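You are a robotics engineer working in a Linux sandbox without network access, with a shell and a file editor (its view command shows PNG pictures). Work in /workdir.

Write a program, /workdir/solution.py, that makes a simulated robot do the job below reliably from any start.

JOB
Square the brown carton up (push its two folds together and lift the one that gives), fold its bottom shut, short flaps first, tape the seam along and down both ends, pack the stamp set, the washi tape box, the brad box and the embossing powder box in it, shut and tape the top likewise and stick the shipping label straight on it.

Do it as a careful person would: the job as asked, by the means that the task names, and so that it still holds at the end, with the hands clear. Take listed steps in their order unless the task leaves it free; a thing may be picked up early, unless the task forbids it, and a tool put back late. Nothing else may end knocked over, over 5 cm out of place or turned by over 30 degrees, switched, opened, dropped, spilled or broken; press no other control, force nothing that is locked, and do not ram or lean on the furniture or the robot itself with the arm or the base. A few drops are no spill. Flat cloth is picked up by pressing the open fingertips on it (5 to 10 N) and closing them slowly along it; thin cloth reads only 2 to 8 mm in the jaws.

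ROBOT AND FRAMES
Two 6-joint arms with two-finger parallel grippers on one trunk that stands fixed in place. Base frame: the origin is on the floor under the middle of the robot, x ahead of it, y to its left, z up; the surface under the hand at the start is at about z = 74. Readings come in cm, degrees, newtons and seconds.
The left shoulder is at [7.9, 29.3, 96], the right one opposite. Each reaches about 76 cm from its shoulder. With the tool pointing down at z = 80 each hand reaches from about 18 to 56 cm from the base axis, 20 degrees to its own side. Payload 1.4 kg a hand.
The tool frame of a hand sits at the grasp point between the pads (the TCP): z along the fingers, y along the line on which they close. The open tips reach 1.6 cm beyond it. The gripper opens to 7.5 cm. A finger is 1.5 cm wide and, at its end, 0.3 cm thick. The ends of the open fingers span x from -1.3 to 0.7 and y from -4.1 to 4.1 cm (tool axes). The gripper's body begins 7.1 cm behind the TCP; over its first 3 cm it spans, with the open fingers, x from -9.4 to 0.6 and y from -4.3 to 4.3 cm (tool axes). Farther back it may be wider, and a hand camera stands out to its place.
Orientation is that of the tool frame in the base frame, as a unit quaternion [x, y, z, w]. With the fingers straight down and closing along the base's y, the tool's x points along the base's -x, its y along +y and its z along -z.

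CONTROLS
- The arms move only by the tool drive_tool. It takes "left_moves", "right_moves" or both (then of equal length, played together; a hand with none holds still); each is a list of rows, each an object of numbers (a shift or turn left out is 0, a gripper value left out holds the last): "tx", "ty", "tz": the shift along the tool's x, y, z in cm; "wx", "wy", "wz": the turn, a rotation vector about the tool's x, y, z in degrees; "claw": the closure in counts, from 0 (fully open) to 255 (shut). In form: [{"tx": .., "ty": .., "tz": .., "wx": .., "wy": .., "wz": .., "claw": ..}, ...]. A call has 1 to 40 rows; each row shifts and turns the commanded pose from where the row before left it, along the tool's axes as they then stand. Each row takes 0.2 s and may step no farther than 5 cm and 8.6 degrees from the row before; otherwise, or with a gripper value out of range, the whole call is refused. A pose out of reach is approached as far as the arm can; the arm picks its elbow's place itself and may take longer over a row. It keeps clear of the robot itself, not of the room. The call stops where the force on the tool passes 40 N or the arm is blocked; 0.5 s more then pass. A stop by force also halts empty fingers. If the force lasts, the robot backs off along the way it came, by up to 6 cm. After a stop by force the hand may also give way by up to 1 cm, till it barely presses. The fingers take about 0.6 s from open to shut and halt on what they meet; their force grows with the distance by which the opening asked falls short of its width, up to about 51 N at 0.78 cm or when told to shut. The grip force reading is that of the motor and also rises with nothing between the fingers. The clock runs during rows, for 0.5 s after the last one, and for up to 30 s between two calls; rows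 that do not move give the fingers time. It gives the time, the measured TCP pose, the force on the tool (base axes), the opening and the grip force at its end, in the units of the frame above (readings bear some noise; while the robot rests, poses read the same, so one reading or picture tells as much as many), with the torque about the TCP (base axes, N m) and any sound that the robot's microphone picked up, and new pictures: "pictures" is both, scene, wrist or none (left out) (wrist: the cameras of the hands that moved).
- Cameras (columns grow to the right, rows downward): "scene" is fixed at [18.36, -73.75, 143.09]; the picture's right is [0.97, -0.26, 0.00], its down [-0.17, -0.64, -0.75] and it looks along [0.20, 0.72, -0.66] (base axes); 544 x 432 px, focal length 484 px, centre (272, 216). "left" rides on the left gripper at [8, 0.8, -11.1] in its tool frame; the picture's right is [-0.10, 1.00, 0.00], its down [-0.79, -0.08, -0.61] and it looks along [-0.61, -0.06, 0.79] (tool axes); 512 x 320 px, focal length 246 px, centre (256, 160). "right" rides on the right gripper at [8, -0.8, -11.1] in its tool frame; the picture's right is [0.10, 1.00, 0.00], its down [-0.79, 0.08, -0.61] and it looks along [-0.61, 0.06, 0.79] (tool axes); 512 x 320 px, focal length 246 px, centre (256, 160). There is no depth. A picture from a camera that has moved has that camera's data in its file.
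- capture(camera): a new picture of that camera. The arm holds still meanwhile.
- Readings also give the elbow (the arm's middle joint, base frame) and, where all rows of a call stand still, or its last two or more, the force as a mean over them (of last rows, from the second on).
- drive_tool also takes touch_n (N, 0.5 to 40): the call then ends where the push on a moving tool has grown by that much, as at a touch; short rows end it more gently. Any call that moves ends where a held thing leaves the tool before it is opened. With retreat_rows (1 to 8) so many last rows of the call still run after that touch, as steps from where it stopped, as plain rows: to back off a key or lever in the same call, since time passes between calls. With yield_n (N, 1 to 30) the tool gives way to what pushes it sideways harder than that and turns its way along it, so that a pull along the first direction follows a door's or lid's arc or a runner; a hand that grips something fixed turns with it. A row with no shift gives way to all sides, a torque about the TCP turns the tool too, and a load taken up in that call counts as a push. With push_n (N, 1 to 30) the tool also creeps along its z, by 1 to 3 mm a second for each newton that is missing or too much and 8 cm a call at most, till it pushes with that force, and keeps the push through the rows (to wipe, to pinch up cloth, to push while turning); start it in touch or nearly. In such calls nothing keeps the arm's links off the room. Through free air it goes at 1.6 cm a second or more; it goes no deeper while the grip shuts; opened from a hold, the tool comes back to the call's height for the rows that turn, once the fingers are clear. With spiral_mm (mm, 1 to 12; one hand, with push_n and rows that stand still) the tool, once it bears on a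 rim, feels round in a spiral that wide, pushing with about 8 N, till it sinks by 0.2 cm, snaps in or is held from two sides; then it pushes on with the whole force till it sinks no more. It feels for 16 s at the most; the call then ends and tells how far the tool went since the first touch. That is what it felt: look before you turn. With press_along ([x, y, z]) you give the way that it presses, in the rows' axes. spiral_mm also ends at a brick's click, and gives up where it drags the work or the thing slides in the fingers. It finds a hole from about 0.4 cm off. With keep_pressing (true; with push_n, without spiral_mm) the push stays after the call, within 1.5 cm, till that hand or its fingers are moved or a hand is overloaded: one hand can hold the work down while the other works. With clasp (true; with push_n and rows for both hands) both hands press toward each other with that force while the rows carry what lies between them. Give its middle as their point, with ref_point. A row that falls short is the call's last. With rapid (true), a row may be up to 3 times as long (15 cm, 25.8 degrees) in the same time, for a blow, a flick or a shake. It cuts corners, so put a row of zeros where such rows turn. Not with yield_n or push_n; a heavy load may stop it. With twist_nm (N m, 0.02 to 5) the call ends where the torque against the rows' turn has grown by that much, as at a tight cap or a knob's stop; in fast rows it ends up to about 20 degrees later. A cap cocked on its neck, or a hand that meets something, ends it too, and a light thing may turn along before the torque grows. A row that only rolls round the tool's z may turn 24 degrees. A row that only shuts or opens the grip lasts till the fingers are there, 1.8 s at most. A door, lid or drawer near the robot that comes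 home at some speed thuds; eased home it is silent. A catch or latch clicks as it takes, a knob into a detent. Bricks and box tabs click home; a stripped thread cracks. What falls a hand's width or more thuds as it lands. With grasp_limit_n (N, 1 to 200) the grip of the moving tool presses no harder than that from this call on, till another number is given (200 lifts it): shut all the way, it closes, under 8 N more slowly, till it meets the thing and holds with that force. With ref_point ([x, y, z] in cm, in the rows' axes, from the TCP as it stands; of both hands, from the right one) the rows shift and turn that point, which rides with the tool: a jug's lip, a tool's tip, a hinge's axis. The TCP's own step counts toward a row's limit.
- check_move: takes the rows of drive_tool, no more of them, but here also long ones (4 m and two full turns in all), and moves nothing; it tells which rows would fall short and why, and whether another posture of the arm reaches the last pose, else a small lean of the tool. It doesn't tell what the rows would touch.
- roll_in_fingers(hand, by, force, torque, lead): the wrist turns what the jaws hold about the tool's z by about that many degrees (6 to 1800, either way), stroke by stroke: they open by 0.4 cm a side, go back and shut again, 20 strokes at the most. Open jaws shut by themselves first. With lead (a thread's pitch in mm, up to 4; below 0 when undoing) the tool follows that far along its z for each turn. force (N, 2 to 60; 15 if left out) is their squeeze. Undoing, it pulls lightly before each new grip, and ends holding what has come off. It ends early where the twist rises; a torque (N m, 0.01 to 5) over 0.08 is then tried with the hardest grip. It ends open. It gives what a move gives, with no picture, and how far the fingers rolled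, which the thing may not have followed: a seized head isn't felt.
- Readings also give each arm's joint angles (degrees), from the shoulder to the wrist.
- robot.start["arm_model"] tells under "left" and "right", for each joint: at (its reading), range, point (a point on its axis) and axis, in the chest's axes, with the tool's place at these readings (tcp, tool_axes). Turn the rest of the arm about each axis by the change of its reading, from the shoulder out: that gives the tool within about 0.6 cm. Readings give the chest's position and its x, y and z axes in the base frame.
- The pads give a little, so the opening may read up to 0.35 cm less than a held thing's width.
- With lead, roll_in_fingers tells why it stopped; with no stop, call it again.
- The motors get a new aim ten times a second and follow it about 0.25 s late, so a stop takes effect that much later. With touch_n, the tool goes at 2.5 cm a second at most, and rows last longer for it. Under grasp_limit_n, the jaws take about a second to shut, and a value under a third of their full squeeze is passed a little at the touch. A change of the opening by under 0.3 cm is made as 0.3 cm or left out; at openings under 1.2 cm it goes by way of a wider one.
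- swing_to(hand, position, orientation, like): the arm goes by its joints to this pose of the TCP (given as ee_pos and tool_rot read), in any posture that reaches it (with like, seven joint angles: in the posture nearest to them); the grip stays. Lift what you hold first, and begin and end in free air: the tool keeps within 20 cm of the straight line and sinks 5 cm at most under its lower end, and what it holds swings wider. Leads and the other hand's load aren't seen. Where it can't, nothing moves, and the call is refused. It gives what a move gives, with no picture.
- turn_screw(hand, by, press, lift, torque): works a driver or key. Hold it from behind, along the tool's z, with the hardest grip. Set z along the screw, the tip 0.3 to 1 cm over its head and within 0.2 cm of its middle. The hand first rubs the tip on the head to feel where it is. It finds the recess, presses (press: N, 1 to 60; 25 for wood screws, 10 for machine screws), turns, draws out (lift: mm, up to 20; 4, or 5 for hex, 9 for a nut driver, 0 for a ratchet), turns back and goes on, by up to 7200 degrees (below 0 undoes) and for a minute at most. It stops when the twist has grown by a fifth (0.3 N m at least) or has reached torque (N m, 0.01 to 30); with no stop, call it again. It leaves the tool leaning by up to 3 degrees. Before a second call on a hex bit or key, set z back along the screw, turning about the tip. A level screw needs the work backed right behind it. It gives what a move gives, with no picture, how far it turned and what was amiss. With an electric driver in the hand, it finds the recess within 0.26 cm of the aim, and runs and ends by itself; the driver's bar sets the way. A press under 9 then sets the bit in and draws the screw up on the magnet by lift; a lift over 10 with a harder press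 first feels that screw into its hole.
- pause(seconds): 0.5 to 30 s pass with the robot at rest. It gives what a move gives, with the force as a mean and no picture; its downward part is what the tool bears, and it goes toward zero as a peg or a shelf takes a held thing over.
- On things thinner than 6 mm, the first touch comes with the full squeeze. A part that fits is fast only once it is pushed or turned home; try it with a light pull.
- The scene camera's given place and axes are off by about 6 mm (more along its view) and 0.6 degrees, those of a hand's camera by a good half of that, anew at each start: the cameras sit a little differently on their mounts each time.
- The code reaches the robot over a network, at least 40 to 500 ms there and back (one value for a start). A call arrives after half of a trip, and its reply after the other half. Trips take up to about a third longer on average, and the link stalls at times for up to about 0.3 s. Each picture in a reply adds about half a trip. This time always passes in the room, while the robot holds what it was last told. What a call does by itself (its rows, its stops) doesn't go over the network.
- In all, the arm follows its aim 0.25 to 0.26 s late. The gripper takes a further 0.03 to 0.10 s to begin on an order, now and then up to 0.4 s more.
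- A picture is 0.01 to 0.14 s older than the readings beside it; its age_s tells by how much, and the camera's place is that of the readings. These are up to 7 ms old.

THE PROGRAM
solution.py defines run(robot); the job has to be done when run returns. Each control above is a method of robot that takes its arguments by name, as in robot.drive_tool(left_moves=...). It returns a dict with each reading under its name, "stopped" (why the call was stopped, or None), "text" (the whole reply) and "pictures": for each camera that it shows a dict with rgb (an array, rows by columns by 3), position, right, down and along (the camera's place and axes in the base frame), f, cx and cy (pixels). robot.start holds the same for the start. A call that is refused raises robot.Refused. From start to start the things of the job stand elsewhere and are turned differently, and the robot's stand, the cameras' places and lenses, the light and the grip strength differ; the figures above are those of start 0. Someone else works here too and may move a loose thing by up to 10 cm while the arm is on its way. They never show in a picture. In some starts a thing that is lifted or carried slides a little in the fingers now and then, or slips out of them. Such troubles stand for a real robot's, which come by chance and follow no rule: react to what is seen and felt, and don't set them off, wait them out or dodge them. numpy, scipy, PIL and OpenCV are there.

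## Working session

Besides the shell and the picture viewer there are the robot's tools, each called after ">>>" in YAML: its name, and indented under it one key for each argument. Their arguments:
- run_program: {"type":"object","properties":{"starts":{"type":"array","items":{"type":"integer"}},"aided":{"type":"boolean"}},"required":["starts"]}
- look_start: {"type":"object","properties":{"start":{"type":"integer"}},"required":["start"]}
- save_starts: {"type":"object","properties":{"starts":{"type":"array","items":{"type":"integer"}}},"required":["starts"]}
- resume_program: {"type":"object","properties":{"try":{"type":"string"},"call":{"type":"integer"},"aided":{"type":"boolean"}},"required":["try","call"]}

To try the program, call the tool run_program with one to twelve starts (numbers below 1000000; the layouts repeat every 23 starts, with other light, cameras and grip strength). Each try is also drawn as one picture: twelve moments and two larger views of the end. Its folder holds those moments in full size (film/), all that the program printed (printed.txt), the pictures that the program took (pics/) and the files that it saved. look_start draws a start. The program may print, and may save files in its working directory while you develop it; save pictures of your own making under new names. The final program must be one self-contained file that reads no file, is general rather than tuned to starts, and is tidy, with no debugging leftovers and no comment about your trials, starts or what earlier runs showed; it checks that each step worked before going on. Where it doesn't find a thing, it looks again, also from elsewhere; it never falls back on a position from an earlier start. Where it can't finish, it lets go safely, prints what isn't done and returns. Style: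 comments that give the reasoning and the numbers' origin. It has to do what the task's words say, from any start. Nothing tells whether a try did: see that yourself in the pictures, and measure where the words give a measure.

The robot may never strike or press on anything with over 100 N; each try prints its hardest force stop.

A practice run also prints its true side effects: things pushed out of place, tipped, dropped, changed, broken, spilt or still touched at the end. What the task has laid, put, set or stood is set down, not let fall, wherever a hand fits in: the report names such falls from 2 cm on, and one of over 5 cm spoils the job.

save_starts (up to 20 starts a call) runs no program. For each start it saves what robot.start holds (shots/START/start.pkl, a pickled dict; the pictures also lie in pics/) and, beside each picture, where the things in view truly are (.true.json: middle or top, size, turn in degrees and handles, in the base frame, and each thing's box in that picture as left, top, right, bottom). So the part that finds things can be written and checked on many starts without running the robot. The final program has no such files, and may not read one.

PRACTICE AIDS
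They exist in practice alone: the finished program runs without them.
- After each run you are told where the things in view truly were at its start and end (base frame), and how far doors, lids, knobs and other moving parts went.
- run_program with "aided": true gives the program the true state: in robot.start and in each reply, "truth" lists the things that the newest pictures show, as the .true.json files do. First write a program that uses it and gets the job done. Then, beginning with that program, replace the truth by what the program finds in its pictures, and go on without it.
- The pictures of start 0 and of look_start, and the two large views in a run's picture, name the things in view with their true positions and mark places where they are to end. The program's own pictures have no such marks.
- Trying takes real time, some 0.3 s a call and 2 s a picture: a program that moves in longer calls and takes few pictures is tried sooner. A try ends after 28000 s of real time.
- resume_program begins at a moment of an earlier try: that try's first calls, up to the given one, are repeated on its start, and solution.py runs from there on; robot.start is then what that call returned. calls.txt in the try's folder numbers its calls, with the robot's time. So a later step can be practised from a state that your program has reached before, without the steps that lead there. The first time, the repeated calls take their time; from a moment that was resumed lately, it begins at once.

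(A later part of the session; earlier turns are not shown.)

```bash
cd /workdir && wc -l src/*.py exp/common.py exp/full.py exp/e1.py && cat exp/common.py && cat exp/full.py exp/e1.py && cat tools/out.sh
```

```text
   163 src/a_kin.py
   142 src/arm0.py
   352 src/b_arm.py
   135 src/c_things.py
   295 src/d_see.py
    85 src/dev.py
   398 src/e_bench.py
   445 src/f_carton.py
   334 src/g_tape.py
   320 src/h_pack.py
    71 src/i_job.py
   119 src/kin.py
    43 exp/common.py
     3 exp/full.py
     3 exp/e1.py
  2908 total

def fmt(a):
    if isinstance(a,Carton): return 'C(%.1f,%.1f,%.1f s%.0f)'%(*a.p[:2],heading(a.R),a.shear)
    if isinstance(a,Thing): return a.name[:5]
    if isinstance(a,(float,np.floating)): return '%.2g'%a if abs(a)<1 else '%.1f'%a
    if isinstance(a,np.ndarray): return '['+' '.join('%.1f'%x for x in a.ravel())+']'
    if isinstance(a,(tuple,list)): return '('+' '.join(map(fmt,a))+')'
    return str(a)
def truth_line(b):
    T=b.robot.truth
    if 'brown carton left wall' not in T or 'brown carton right wall' not in T: return ''
    l,r=[V(*T['brown carton %s wall'%s]['centre']) for s in SIDES]; y=(l-r)*np.sign((l-r)[1]); m=(l+r)/2
    A=lambda n:'%.0f'%T['brown carton '+n]['now'] if 'brown carton '+n in T else '?'
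    return 'true(%.1f,%.1f,%.1f,%.1f) s%s'%(*m,np.degrees(np.arctan2(-y[0],y[1])),A('right wall'))+''.join(' %s:'%e[0]+'/'.join(A('%s %s flap'%(w,e)) for w in ('left','right','front','back')) for e in ('bottom','top'))
class Dev(Job):
    def recover(s):
        s.fails=getattr(s,'fails',0)+1; builtins.print('recover in',s.steps()[s.done][0],'#',s.robot.n)
        if s.fails>FAILS: raise RuntimeError('too many failures')
        Job.recover(s)
    def note(s,tag,*a):
        extra=''
        if tag in ('lift','up','over','carried','shorts','flat') and FILM: snap(s,'scene','left')
        if tag in QUIET: return
        if tag in ('roll','press') and ROLLS: snap(s,*ROLLS); extra=truth_line(s)
        if tag=='pair' and PAIR: snap(s,'scene'); extra=truth_line(s)
        if tag in ('watch','shear','lift','up','over','carried','shorts','flat'): extra=truth_line(s)
        if tag=='gun':
            t=s.robot.truth.get('red tape gun'); T=s.robot.truth
            if t and 'brown carton left wall' in T and 'brown carton right wall' in T:
                G=s.right.pose()[1]@s.hold.T; hx=unit(V(*t['centre'])-V(*t['handles'][0])); rl=V(*t['centre'])+G@ROLLER+14.15*(hx@G[:,2])*G[:,2]
                l,r=[V(*T['brown carton %s wall'%k]['centre']) for k in SIDES]; y=unit((l-r)*np.sign((l-r)[1])); c=s.carton
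                extra='lateral error %.2f'%((rl-(l+r)/2)@np.cross(y,Z)-(s.right.point()-c.p)@c.R[:,0])
        if tag=='flaps': extra=truth_line(s)
        if tag in ('peeled','hanging','laid'): snap(s,'scene','left','right')
        print('#%d'%s.robot.n,tag,*map(fmt,a),extra)
TIMES=4; FAILS=5; FILM=False; PAIR=False; ROLLS=(); QUIET=('pair',)
def begin(spy):
    b=Dev(spy); b.done=0; return b
def steps(b,last=None,first=None):
    if first: b.done=[n for n,_ in b.steps()].index(first)
    for name,step in b.steps()[b.done:]:
        t=time.time(); c=time.process_time(); b.retry(step,TIMES); b.done+=1; print('   real %.0f s cpu %.0f'%(time.time()-t,time.process_time()-c),end=' '); b.robot.mark(name,b)
        if name==last: break
QUIET=('pair','roll','press','heard','bare','ways','touch','flat','check','lift','up','confirm')
def main(b):
    steps(b)
QUIET=('pair','check','confirm','leaflet','stage','seize'); TIMES=3
def main(b):
    steps(b,'square')
#!/bin/bash
d=$(ls -d /workdir/runs/* | tail -1); [ -n "$1" ] && d=$(ls -d /workdir/runs/$(printf %03d $((10#${1%%:*})))_start$([[ $1 == *:* ]] && echo ${1##*:} || echo "*") | tail -1)
grep -v "^[ .]*$" $d/log.txt | cut -c1-${2:-190}
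```

```bash
cd /workdir && cat src/f_carton.py
```

```text
# ------------------------------------------------------------------ the carton

END = LENGTH / 2 + CARD  # from the carton's middle to the outside of a short wall
LEFT_TILT, RIGHT_TILT = 30, 25  # so far outward the fingers lean at the folds
KEPT = 0.55  # the share of a bend that a crease keeps
WRIST_TURN = 55  # of a quarter turn the hands make so much; the table does the rest as the carton lands on an edge
OFF_MIDDLE = 3.2  # 1.2 cm short of a flap's crease


def blend(a, b, share):
    """The carton part of the way from one place on the table to another."""
    return a.placed(a.p + share * (b.p - a.p), heading(a.R) + share * wrap(heading(b.R) - heading(a.R)))


class CartonWork(Bench):
    squarings = 0

    def both(self, aim, *keys):
        return {arm: [aim(arm, *key) for key in keys] for arm in self.arms}

    def begin(self, aim, hover, near, outcomes=(), claws=None):
        """Bring both hands up to the carton and see that it has stayed put; it may be left in any of the outcomes."""
        self.go({arm: aim(arm, *hover) for arm in self.arms}, claws or dict.fromkeys(self.arms, 0))
        self.check_carton()
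        self.watched, self.doubts = [], list(outcomes)
        self.move(self.both(aim, near))
        self.settle(*self.arms)

    def places(self, carton, yaws, near):
        """The carton at each free place on the table, those near the given spot and of the first yaws first."""
        def cost(place):
            return math.hypot(1.3 * (place[0] - near[0]), place[1] - near[1]) + 1.5 * yaws.index(place[2])

        boxes = self.obstacles(self.carton)[1:] + STAND
        shapes = {yaw: carton.placed(O, yaw).balls() for yaw in yaws}
        for x, y, yaw in sorted(itertools.product(np.arange(28, 56, 2.0), np.arange(-36, 4, 2.0), yaws), key=cost):
            balls = shapes[yaw] + (x, y, 0, 0)
            if x > self.near_edge + 8 + abs(yaw) / 15 and clearance(balls, boxes) > 1.2:
                yield carton.placed((x, y), yaw)

    # ------------------------------------------------------------------ squaring

    def fold_aim(self, arm, carton, way, shear, force=0.0, rise=0.0, lean=0.0, down=0.0, gap=0.0):
        """A fingertip's edge on a fold, with the front wall risen about its right crease.

        The walls only part if the push is level with the creases. So the fingers lean outward, and the
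        right ones are opened till the inner tip is 0.84 cm up when the outer one stands on the table.
        """
        offset, pitch, width = way
        G = Rz(heading(carton.R))
        e, d = G[:, 0], -G[:, 1]
        foot = V(*carton.p[:2], TABLE + CARD) + (LENGTH - WIDTH * cos(carton.shear)) / 2 * d
        left = foot + LENGTH * (sin(rise) * Z - cos(rise) * d)
        right = foot + WIDTH * (sin(shear - rise) * Z + cos(shear - rise) * d)
        tilt = LEFT_TILT if arm is self.left else -RIGHT_TILT
        R = frame(np.tan(np.radians(tilt)) * d + np.tan(np.radians(pitch)) * e - Z, -e)
        at = V(0.4 if pitch else -0.3, -arm.sign * (width / 2 + 0.3), 1.6)
        push = arm.sign * force * unit(right - left)
        if arm is self.left:
            return Aim(left + offset * e - gap * d, turn(-lean * e) @ R, at, push * (1, 1, not down) - down * Z)
        return Aim(right + offset * e + gap * d, R, at, push - down * Z * (shear < 5))

    def plan_squaring(self, carton):
        """Where along the folds both hands have room, and how far each must pitch. Pushes out of line would spin it."""
        shear, boxes = carton.shear, self.obstacles(self.carton)[1:]
        states = [(shear, 0, 0, -LEFT_TILT * (shear < 20), 0, 0.7), (90,), (125, 0, 24, 12), (156, 0, 43, 12)]
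        states += [(2, 4, 0, -LEFT_TILT, 2.5, -2), (2, 22, 0, 0, 7)] if shear < 20 else [(shear, 2)]

        def rate(arm, way):
            aims = [self.fold_aim(arm, carton, way, *state) for state in states]
            return self.rate(arm, aims + [aims[0].moved(7 * Z)], boxes, (), way[2])

        def plan(offset):
            found = {arm: best([(offset, pitch, (arm is self.right) * (1.4 + pitch**2 / 3000)) for pitch in (0, 10, 20, 30)],
                               functools.partial(rate, arm), 2.6) for arm in self.arms}
            return {arm: way for arm, (way, _) in found.items()}, min(rating for _, rating in found.values())

        return best(map(plan, (0, 1.5, -1.5, 3, -3)), lambda plan: plan[1], 2.6)[0]

    def drag_aim(self, arm, flat, way, force=0.0):
        along, pitch = way
        p = V(*flat.p[:2], TABLE + 1.1) + Rz(heading(flat.R)) @ V(along, 11 * arm.sign, 0)
        out = Rz(math.degrees(math.atan2(*(p - shoulder(arm.sign))[1::-1])))
        return Aim(p, out @ Ry(-pitch) @ DOWN, TIP, -force * Z)

    def drag(self, goal):
        """Pull the flat carton along under two fingertips, which grip it better than the table does."""
        flat, ways = self.carton, {}
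        for arm in self.arms:
            ways[arm], rating = best(itertools.product((0, -3, -8), (10, 25, 40, 55)), lambda way: self.rate(
                arm, [self.drag_aim(arm, place, way).moved(up * Z) for place in (flat, goal) for up in (0.5, 7)],
                self.obstacles(self.carton)[1:]), 3)

        def aim(arm, share, up, force=0):
            aim = self.drag_aim(arm, blend(flat, goal, share), ways[arm], force)
            return aim.moved(up * Z, aim.push)

        self.begin(aim, (0, 7), (0, 1.5))
        self.move(self.both(aim, (0, 0), (0, 0, 3.5)), step=0.7)
        self.move(self.both(aim, (0.5, 0, 3.5), (1.1, 0, 3.5), (1, 0)), step=0.8)
        self.carton = goal
        self.move(self.both(aim, (1, 7)))

    def square_up(self, least=76):
        """Open the carton, from a place where both hands have room, till it stands square by itself."""
        for _ in range(7):
            self.know_carton()
            if self.carton.shear > least:
                return
            if self.carton.shear < 20 and self.plan_squaring(self.carton)[1] < 1:
                spots = self.places(self.carton, (0, -10, 10, -20), V(38, -18))
                goal, rating = best(itertools.islice(spots, 60), lambda flat: self.plan_squaring(flat)[1], 2.2)
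                if rating > self.plan_squaring(self.carton)[1] + 0.5:
                    self.drag(goal)
                    continue
            self.square()
        raise Trouble("the carton does not stay square")

    def square(self):
        """Push the folds together, lift the right one, and bend the walls past square as they spring back."""
        carton, found = self.carton, dict.fromkeys(self.arms, O)
        ways, rating = self.plan_squaring(carton)
        if rating < -0.5:
            raise NoRoom("no room at the carton's folds")
        # 2 mm off the crease's height halves the opening moment, so further tries feel a little above and below.
        force, wider = ((20, 0), (24, -0.3), (24, 0.3))[self.squarings % 3]
        ways[self.right] += V(0, 0, wider)
        self.squarings += carton.shear < 20

        def aim(arm, *state, up=0):
            aim = self.fold_aim(arm, carton, ways[arm], *state)
            return aim.moved(found[arm] + up * Z, aim.push)

        def start(arm, up, down=0):
            return aim(arm, carton.shear, 0, 0, upright, down, 0.7, up=up)

        def missed(arm, axis):
            return (arm.point() - aim(arm, 2).p) @ axis * axis

        left, right, along, upright = *self.arms, Rz(heading(carton.R))[:, 1], -LEFT_TILT * (carton.shear < 20)
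        self.begin(start, (7,), (1,), map(carton.sheared, (2, 25, 50, 70, 87)), {arm: ways[arm][2] for arm in self.arms})
        self.move(self.both(start, (-0.3, 4)), step=0.5)
        if carton.shear < 20:
            # Leaning fingers wedge when they slide on the table. So the right ones stand still as a stop, and the
            # left ones bring the carton up to them upright.
            found = {left: missed(left, Z), right: missed(right, Z) + missed(right, along)}
            self.move({left: aim(left, 2, 4, 0, upright, 2.5, found[right] @ along - 1), right: aim(right, 2, 0, 0, 0, 7)}, step=0.4)
            self.note("touch", *[arm.point() - aim(arm, 2).p for arm in self.arms], *found.values())
            found[left] = found[left] + missed(left, along)
            self.move({left: aim(left, 2, 4, 0, 0, 3, up=0.3)}, swing=3)
            found = {arm: found[arm] + missed(arm, Z) + missed(arm, along) for arm in self.arms}
            self.note("touch", *found.values(), norm(left.point() - right.point()))
            for shear, pushes in ((2, (7, 2)), (2, (13, 10)), (2, (force, force)), (12, (force, force))):
                self.move({arm: aim(arm, shear, push, 0, 0, 7) for arm, push in zip(self.arms, pushes)}, step=0.4)
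                self.note("lift", *[arm.point() - arm.aim.p for arm in self.arms])
                if left.point()[2] > left.aim.p[2] + 0.4 or norm(left.point() - right.point()) < 32.3:
                    raise Trouble("a fingertip is not on its fold")
        # The toggle needs less and less force as it opens.
        rising = [(shear, force, 0, 0, 3) for shear, force in ((20, 14), (30, 9), (45, 6), (60, 4), (72, 2))]
        self.move(self.both(aim, *[s for s in rising if s[0] > carton.shear], (88, 2, 2, 12)), step=1.2)
        self.note("up", *[arm.point() - arm.aim.p for arm in self.arms])
        # The creases keep about 0.6 of their greatest bend, and more the longer it lasts.
        self.move(self.both(aim, *[(s, 1.5, 2 + 0.6 * (s - 88), 12) for s in np.linspace(100, 156, 5)]), step=1.2)
        self.note("over", *[arm.point() - arm.aim.p for arm in self.arms])
        self.pause(8)
        self.move(self.both(aim, *[(s, 1, 2 + 0.6 * (s - 100), 12) for s in np.linspace(144, 100, 4)],
                            (92, 0, 0, 12), (84, 0, 0, 12, 0, 1.2)), step=1.2)
        self.carton = carton.sheared(87)
        self.move({arm: arm.aim.moved(carton.R @ V(5, 3 * arm.sign, 0)) for arm in self.arms})

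    # ------------------------------------------------------------------ carrying

    @staticmethod
    def clamp_aim(arm, carton, way, p, yaw, tumble, gap=0.0, force=0.0, down=0.0):
        """The flat back of the shut fingers on a short wall; their edges would slip.

        Two pushes that are not in line shear an open tube, so they are set off to open it rather than close it.
        """
        lean, pitch = way
        G = Rz(yaw)
        off = (0.4 * carton.is_tube()) * Rz(-heading(carton.R)) @ carton.R[:, 0]
        return Aim(p + G @ V(0, arm.sign * (END + gap), 0) - arm.sign * G @ Ry(tumble) @ off,
                   G @ Ry(min(tumble, WRIST_TURN) - pitch) @ Rx(-arm.sign * lean) @ DOWN, V(0, -0.3 * arm.sign, 1.6),
                   -arm.sign * force * G[:, 1] - down * Z)

    @staticmethod
    def carry_path(start, goal, tumble):
        """The point between the fingertips, the yaw and the tumble on the way.

        To tumble, it is held off its middle toward the end that goes up, so that its weight turns it the right way.
        """
        a, b = heading(start.R), heading(goal.R)
        if not tumble:
            return [(start.p + share * (goal.p - start.p) + up * Z, a + share * (b - a), 0)
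                    for share, up in ((0, 0), (0, 1), (0.33, 1), (0.67, 1), (1, 1), (1, 0.4), (1, 0))]
        first, last = start.p - OFF_MIDDLE * Rz(a)[:, 0], goal.p + OFF_MIDDLE * Z
        corners = (goal.corners() - last) @ Rz(b)
        edge = corners[np.argmin(corners @ Ry(WRIST_TURN - 90)[2])] * (1, 0, 1)
        landing = [(last + Rz(b) @ (edge - Ry(angle - 90) @ edge), b, angle) for angle in (WRIST_TURN, 68, 80, 90)]
        high = TABLE + norm(edge) + 0.8
        return [(first, a, 0), (first + 2 * Z, a, 0.1 * WRIST_TURN)] + [
            (V(*(first + share * (landing[0][0] - first))[:2], high - low), a + share * (b - a), turned * WRIST_TURN)
            for share, low, turned in ((0.1, 1.5, 0.5), (0.5, 0, 0.8), (1, 0, 1))] + landing

    def plan_carry(self, start, goal, tumble):
        path, boxes, ways, ratings = self.carry_path(start, goal, tumble), self.obstacles(self.carton), {}, []
        shape = start.balls()
        shape[:, :3] = (shape[:, :3] - path[0][0]) @ Rz(path[0][1])
        swept = np.vstack([np.c_[p + shape[:, :3] @ (Rz(yaw) @ Ry(min(over + swing, tumble))).T, shape[:, 3]]
                           for p, yaw, over in path[2:-1] for swing in {0, tumble / 3}])
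        ratings.append(4 * clearance(swept, boxes[1:] + STAND))
        pitches = (45, 35, 55, 25, 65) if tumble else (15, 0, 30, 45, -15, 60)
        for arm in self.arms:
            def rate(way):
                aims = [self.clamp_aim(arm, start, way, *key) for key in (path[-1] + (0, 7), path[0] + (2,), path[4], path[-1] + (2,))]
                return self.rate(arm, aims + [backed(aims[1], 5), backed(aims[3], 5)], boxes)

            if min(ratings) < 0:
                break
            ways[arm], rating = best(itertools.product((38, 47, 30), pitches), rate, 2.6)
            ratings.append(rating)
        return ways, min(ratings)

    def carry(self, goal, tumble=0):
        """Clamp the carton between the hands and set it down as the goal, tumbled about its length."""
        start = self.carton
        ways, rating = self.plan_carry(start, goal, tumble)
        if len(ways) < 2 or rating < -0.5:
            raise NoRoom("no room to take the carton between the hands")
        path, grip = self.carry_path(start, goal, tumble), 4.5 if start.is_tube() else 7

        def aim(arm, key, gap, force=0, down=0, back=0):
            aim = self.clamp_aim(arm, start, ways[arm], *key, gap, force, down)
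            return backed(aim, back) if back else aim

        self.begin(aim, (path[0], 2, 0, 0, 5), (path[0], 2), (start, goal))
        self.move(self.both(aim, (path[0], 0), (path[0], 0, grip)), step=0.6)
        span = norm(self.left.point() - self.right.point())
        self.note("clamp", span, list(ways.values()), *[arm.point() - arm.aim.p for arm in self.arms])
        if abs(span - 2 * END) > 2.5:
            raise Trouble("the hands did not meet the carton's ends")
        self.move(self.both(aim, *[(key, 0, grip) for key in path[1:5]]), step=1.2, swing=4)
        self.note("carried")
        self.move(self.both(aim, *[(key, 0, grip, 1) for key in path[5:]]), step=0.8)
        self.note("carried")
        self.move(self.both(aim, (path[-1], 0), (path[-1], 2.5)), step=0.6)
        self.carton = goal
        self.move(self.both(aim, (path[-1], 2.5, 0, 0, 5)))

    def bring(self, rate, yaws, near, enough=1):
        """Have the carton at a place that rates well for what comes next."""
        for _ in range(3):
            self.know_carton()
            here = rate(self.carton)
            if here > enough:
                return

            def worth(goal):
                rating = rate(goal)
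                return min(rating, self.plan_carry(self.carton, goal, 0)[1] + 1) if rating > max(here, 0) else rating

            goal, rating = best(itertools.islice(self.places(self.carton, yaws, near), 250), worth, 2)
            self.note("bring", here, goal, rating)
            if rating < max(here + 0.5, 0):
                break
            self.carry(goal)
        self.know_carton()
        if rate(self.carton) < -0.3:
            raise NoRoom("no place for the carton where the hands have room")

    def plan_tumble(self, carton, tries):
        goals = self.places(carton.moved(O, carton.R @ Ry(90)), (round(heading(carton.R)), -5), carton.p)
        return best(itertools.islice(goals, tries), lambda goal: self.plan_carry(carton, goal, 90)[1], 2)

    def upend(self):
        """Quarter turns about its length, the upper side away from the robot, till the end in hand is up."""
        for _ in range(6):
            self.know_carton()
            if self.carton.R[2, 2] > 0.9:
                return
            if self.carton.is_tube():
                self.square_up(58)  # lying, it may sag to about 65 degrees under its own weight
            self.bring(lambda carton: self.plan_tumble(carton, 2)[1], (-5, -15, 5), V(40, -14))
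            self.carry(self.plan_tumble(self.carton, 12)[0] or self.carton, 90)
        raise Trouble("the carton does not stand on its end")

    # --------------------------------------------------------------------- flaps

    @staticmethod
    def flap_aim(arm, carton, way, angle, lever, force=0.0, gap=0.0):
        """A fingertip on the outer face of a flap that stands at this angle, so far from its crease.

        The left hand has the left short flap or the far long one, the right hand the opposite one.
        """
        short, offset, R = way
        out = arm.sign * (Y if short else X)
        crease = out * (LENGTH if short else WIDTH) / 2 + offset * (X if short else Y) + (HEIGHT / 2 - 0.4 * short) * Z
        normal, reach = cos(angle) * out + sin(angle) * Z, cos(angle) * Z - sin(angle) * out
        return Aim(carton.p + carton.R @ (crease + lever * reach + (0.5 + gap) * normal), carton.R @ R @ DOWN,
                   TIP if short else V(0.4, 0, 1.6), -force * carton.R @ (normal + 0.14 * cos(angle) * reach))

    def plan_pair(self, carton, options, keys, walls=()):
        ways, ratings = {}, []
        boxes = self.obstacles(self.carton) + [carton.boxes()[k] for k in walls]
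        for arm in self.arms:
            ways[arm], rating = best(options[arm], lambda way: self.rate(
                arm, [self.flap_aim(arm, carton, way, *key) for key in keys], boxes), 2.6)
            ratings.append(rating)
        gap = self.apart({arm: self.flap_aim(arm, carton, ways[arm], 90, 4.8) for arm in self.arms})
        return ways, min(*ratings, 2 * (gap - 1))

    def plan_shorts(self, carton, spread=0):
        """The backs of the fingers push, since their edges slip; 2.8 cm off the middle the hand fits between the long flaps."""
        options = {arm: [(True, -2.8, Ry(-pitch) @ Rx(-arm.sign * lean)) for lean in leans for pitch in (10, 22, 34)]
                   for arm, leans in zip(self.arms, ((40, 50, 60), (30, 20, 12)))}
        return self.plan_pair(carton, options, ((-spread, 6.2, 0, 5), (-spread, 6, 3), (45, 5.3, 4), (95, 4.8, 4)), (4, 6))

    def plan_longs(self, carton):
        """The hands lean apart, but push at the same place along the seam, or the carton would spin."""
        turns = {self.left: [(out, along, roll) for along in (40, 52, 62) for out, roll in ((15, 90), (8, 50), (0, 0))],
                 self.right: [(15, along, roll) for roll in (90, 75, 60) for along in (40, 32, 50)]}

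        def plan(y):
            options = {arm: [(False, y, Rx(-arm.sign * along) @ Ry(arm.sign * out) @ Rz(-arm.sign * roll))
                             for out, along, roll in turns[arm]] for arm in self.arms}
            return self.plan_pair(carton, options, ((0, 6.2, 0, 5), (0, 6, 5), (45, 5.3, 6), (90, 4.8, 7)))

        return best(map(plan, (0, 3, 5.5)), lambda plan: plan[1], 2.2)[0]

    def fold_pair(self, plan):
        """Fold two opposite flaps by turns: one push alone slides the carton, and of two equal ones only one gives.

        So one fingertip pushes near its flap's edge, while the other bears against its own near the crease.
        """
        carton, (ways, rating) = self.carton, plan
        short = ways[self.left][0]
        if rating < -0.5:
            raise Trouble("the flaps are out of reach")
        self.note("ways", [rotvec(way[2]) for way in ways.values()], ways[self.left][1], rating)
        # A short crease gives at about 12 N cm, a long one at 25; a tip with force to spare would run off the edge.
        high, low, force, full = (5.1, 3, 2.3, 3.5) if short else (5.9, 3.3, 5, 5)
        across, rests = carton.R[:, int(short)], dict(zip(self.arms, np.minimum(carton.flaps[0, short::2], 40)))

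        def aim(arm, *key):
            return self.flap_aim(arm, carton, ways[arm], *key)

        def rested(arm, lever, gap):
            return aim(arm, rests[arm], lever, 0, gap)

        def loaded(arm, share):
            """Where the flap stands once it bears so much of the load that it was last bent with."""
            return rests[arm] + 4 + share * max(0, rests[arm] * (1 / KEPT - 1))

        def reached(arm):
            """The flap's angle by the fingertip on it."""
            p = arm.point() - aim(arm, 0, 0, 0, -0.5).p
            if math.hypot(p @ across, p[2]) > FLAP + 0.1:
                raise Trouble("a fingertip slid off its flap")
            self.note("pair", arm.side, math.degrees(math.atan2(-arm.sign * p @ across, p[2])) + 5, math.hypot(p @ across, p[2]), carton, carton.R.T @ (arm.point() - arm.aim.p))
            return math.degrees(math.atan2(-arm.sign * p @ across, p[2])) + 5

        self.begin(rested, (high, 5), (high, 1.5), [carton.folded(int(short), *pair) for pair in itertools.product((15, 50), repeat=2)])
        for arm, goal in ((self.right, 34), (self.left, 52), (self.right, 66), (self.left, 68)):
            stop, push, angle = self.other(arm), force, loaded(arm, 1)
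            held = loaded(stop, 0.67)
            post = aim(stop, held, low, 1)

            def brace(angle, push):
                return post.moved(O, post.push * np.clip(push * cos(angle) / cos(held), 1.5, 1.4 * full))

            self.move({arm: [rested(arm, high, 0.5), rested(arm, high, 0), aim(arm, angle, high, 0.7 * push)],
                       stop: [rested(stop, low, 0.5), rested(stop, low, 0), brace(angle, 0.7 * push)]}, step=0.8)
            origin, angle = carton.p - stop.point() @ across * across, reached(arm)
            while angle < goal:
                self.move({arm: aim(arm, min(92, angle + 12), high - angle / 120, push), stop: brace(angle + 6, push)}, step=0.7)
                carton.p = origin + stop.point() @ across * across  # if it slides, the bracing tip goes with it
                before, angle = angle, reached(arm)
                push += 0.7 * (angle < before + 5)
                if push > 2 * full:
                    raise Trouble("the flaps jam")
            rests[arm] = KEPT * angle
            self.move({arm: rested(arm, high - 0.4, 0.5), stop: rested(stop, low, 0.5)}, step=0.8)
        # From here on the pushes point down enough for the table to hold the carton.
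        self.move(self.both(rested, (5.1, 0.5)), step=0.8)
        self.move(self.both(aim, (60, 5.1, 0.5 * full), (75, 5.1, full)), step=0.7)
        for push in full * V(1.3, 1.6, 2):
            self.move(self.both(aim, (90, 5.1, push)), step=0.7)
            self.note("flat")
            if min(reached(arm) for arm in self.arms) > 84:
                break
        else:
            raise Trouble("the flaps do not lie down")
        self.pause(1 if short else 8)
        self.move(self.both(aim, (90, 4.8, 3), (70, 5, 2), (45, 5, 0, 1), (25, 6.2, 0, 4)), step=1)
        carton.flaps[0, short::2] = 54

    @staticmethod
    def deep_aim(arm, carton, inward, up, out=0.0, down=0.0):
        """A fingertip so far in from a short wall and above the rim, with room to go down inside.

        The left hand, which has far to reach, leans over the wall with the straight edge of its fingers.
        The right one stands upright across the carton; only high up can it lean, and there it must.
        """
        G, high = carton.R, np.clip((up + 1) / 6, 0, 1.5)
        if arm.sign > 0:
            x, R = -1.2, Rx(-np.clip(45 + 5 * up, 24, 45)) @ Rz(-90)
        else:
            x, R = -2.8, Ry(-22 * high) @ Rx(2 + 10 * high)
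        return Aim(carton.p + G @ V(x, arm.sign * (LENGTH / 2 - inward), HEIGHT / 2 + up), G @ R @ DOWN,
                   V(0.2, 0, 1.6), G @ V(0, arm.sign * out, -down))

    def rate_deep(self, carton):
        return min(self.rate(arm, [self.deep_aim(arm, carton, *key) for key in ((3, 9), (4, 4), (4, 0.5), (2.4, -4.5))],
                             self.obstacles(self.carton)) for arm in self.arms)

    def bend_shorts(self, most, dwell):
        """A crease keeps about 0.6 of its greatest bend, so the short flaps are pushed far down inside."""
        carton = self.carton

        def aim(arm, *key):
            return self.deep_aim(arm, carton, *key)

        lever = 5.4
        deepest = (lever * sin(most) - 0.5 * cos(most), lever * cos(most) + 0.5 * sin(most) - 0.4, -4 * cos(most), 4 * sin(most))
        self.begin(aim, (3, 9), (4, 4.5), [carton.folded(1, 60, 60)])
        self.move(self.both(aim, (4.5, 2.5, 0, 1), (4.5, 0.5, 0, 2), (4, -1.5, 0, 3), deepest), step=1)
        self.note("shorts", *[carton.R.T @ (arm.point() - arm.aim.p) for arm in self.arms])
        self.move(self.both(aim, (4, 0.5), (4, -1.5, 0, 2), deepest), step=1)
        self.pause(dwell)
        self.move(self.both(aim, (3.5, -1), (4, 4), (3, 9)), step=1.5)
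        carton.flaps[0, 1::2], carton.shear = 88, 90

    def spread_shorts(self):
        """The hand with its camera is longer than the carton, so the short flaps have to lean out."""
        carton, ways = self.carton, self.plan_shorts(self.carton, 40)[0]

        def aim(arm, angle, lever, force=0, gap=0):
            return self.flap_aim(arm, carton, ways[arm], angle, lever, -force, -1 - gap)

        self.begin(aim, (0, 11, 0, 2), (0, 8.5, 0, 2), [carton.folded(1, 0, 0)])
        self.move(self.both(aim, (0, 5.5, 0, 2), (0, 5.5), *[(-angle, 5.5, 3) for angle in (10, 30, 50, 65)]), step=1)
        self.move(self.both(aim, (-35, 5.5), (-10, 8), (0, 11)), step=1.5)
        carton.flaps[0, 1::2] = -26
```

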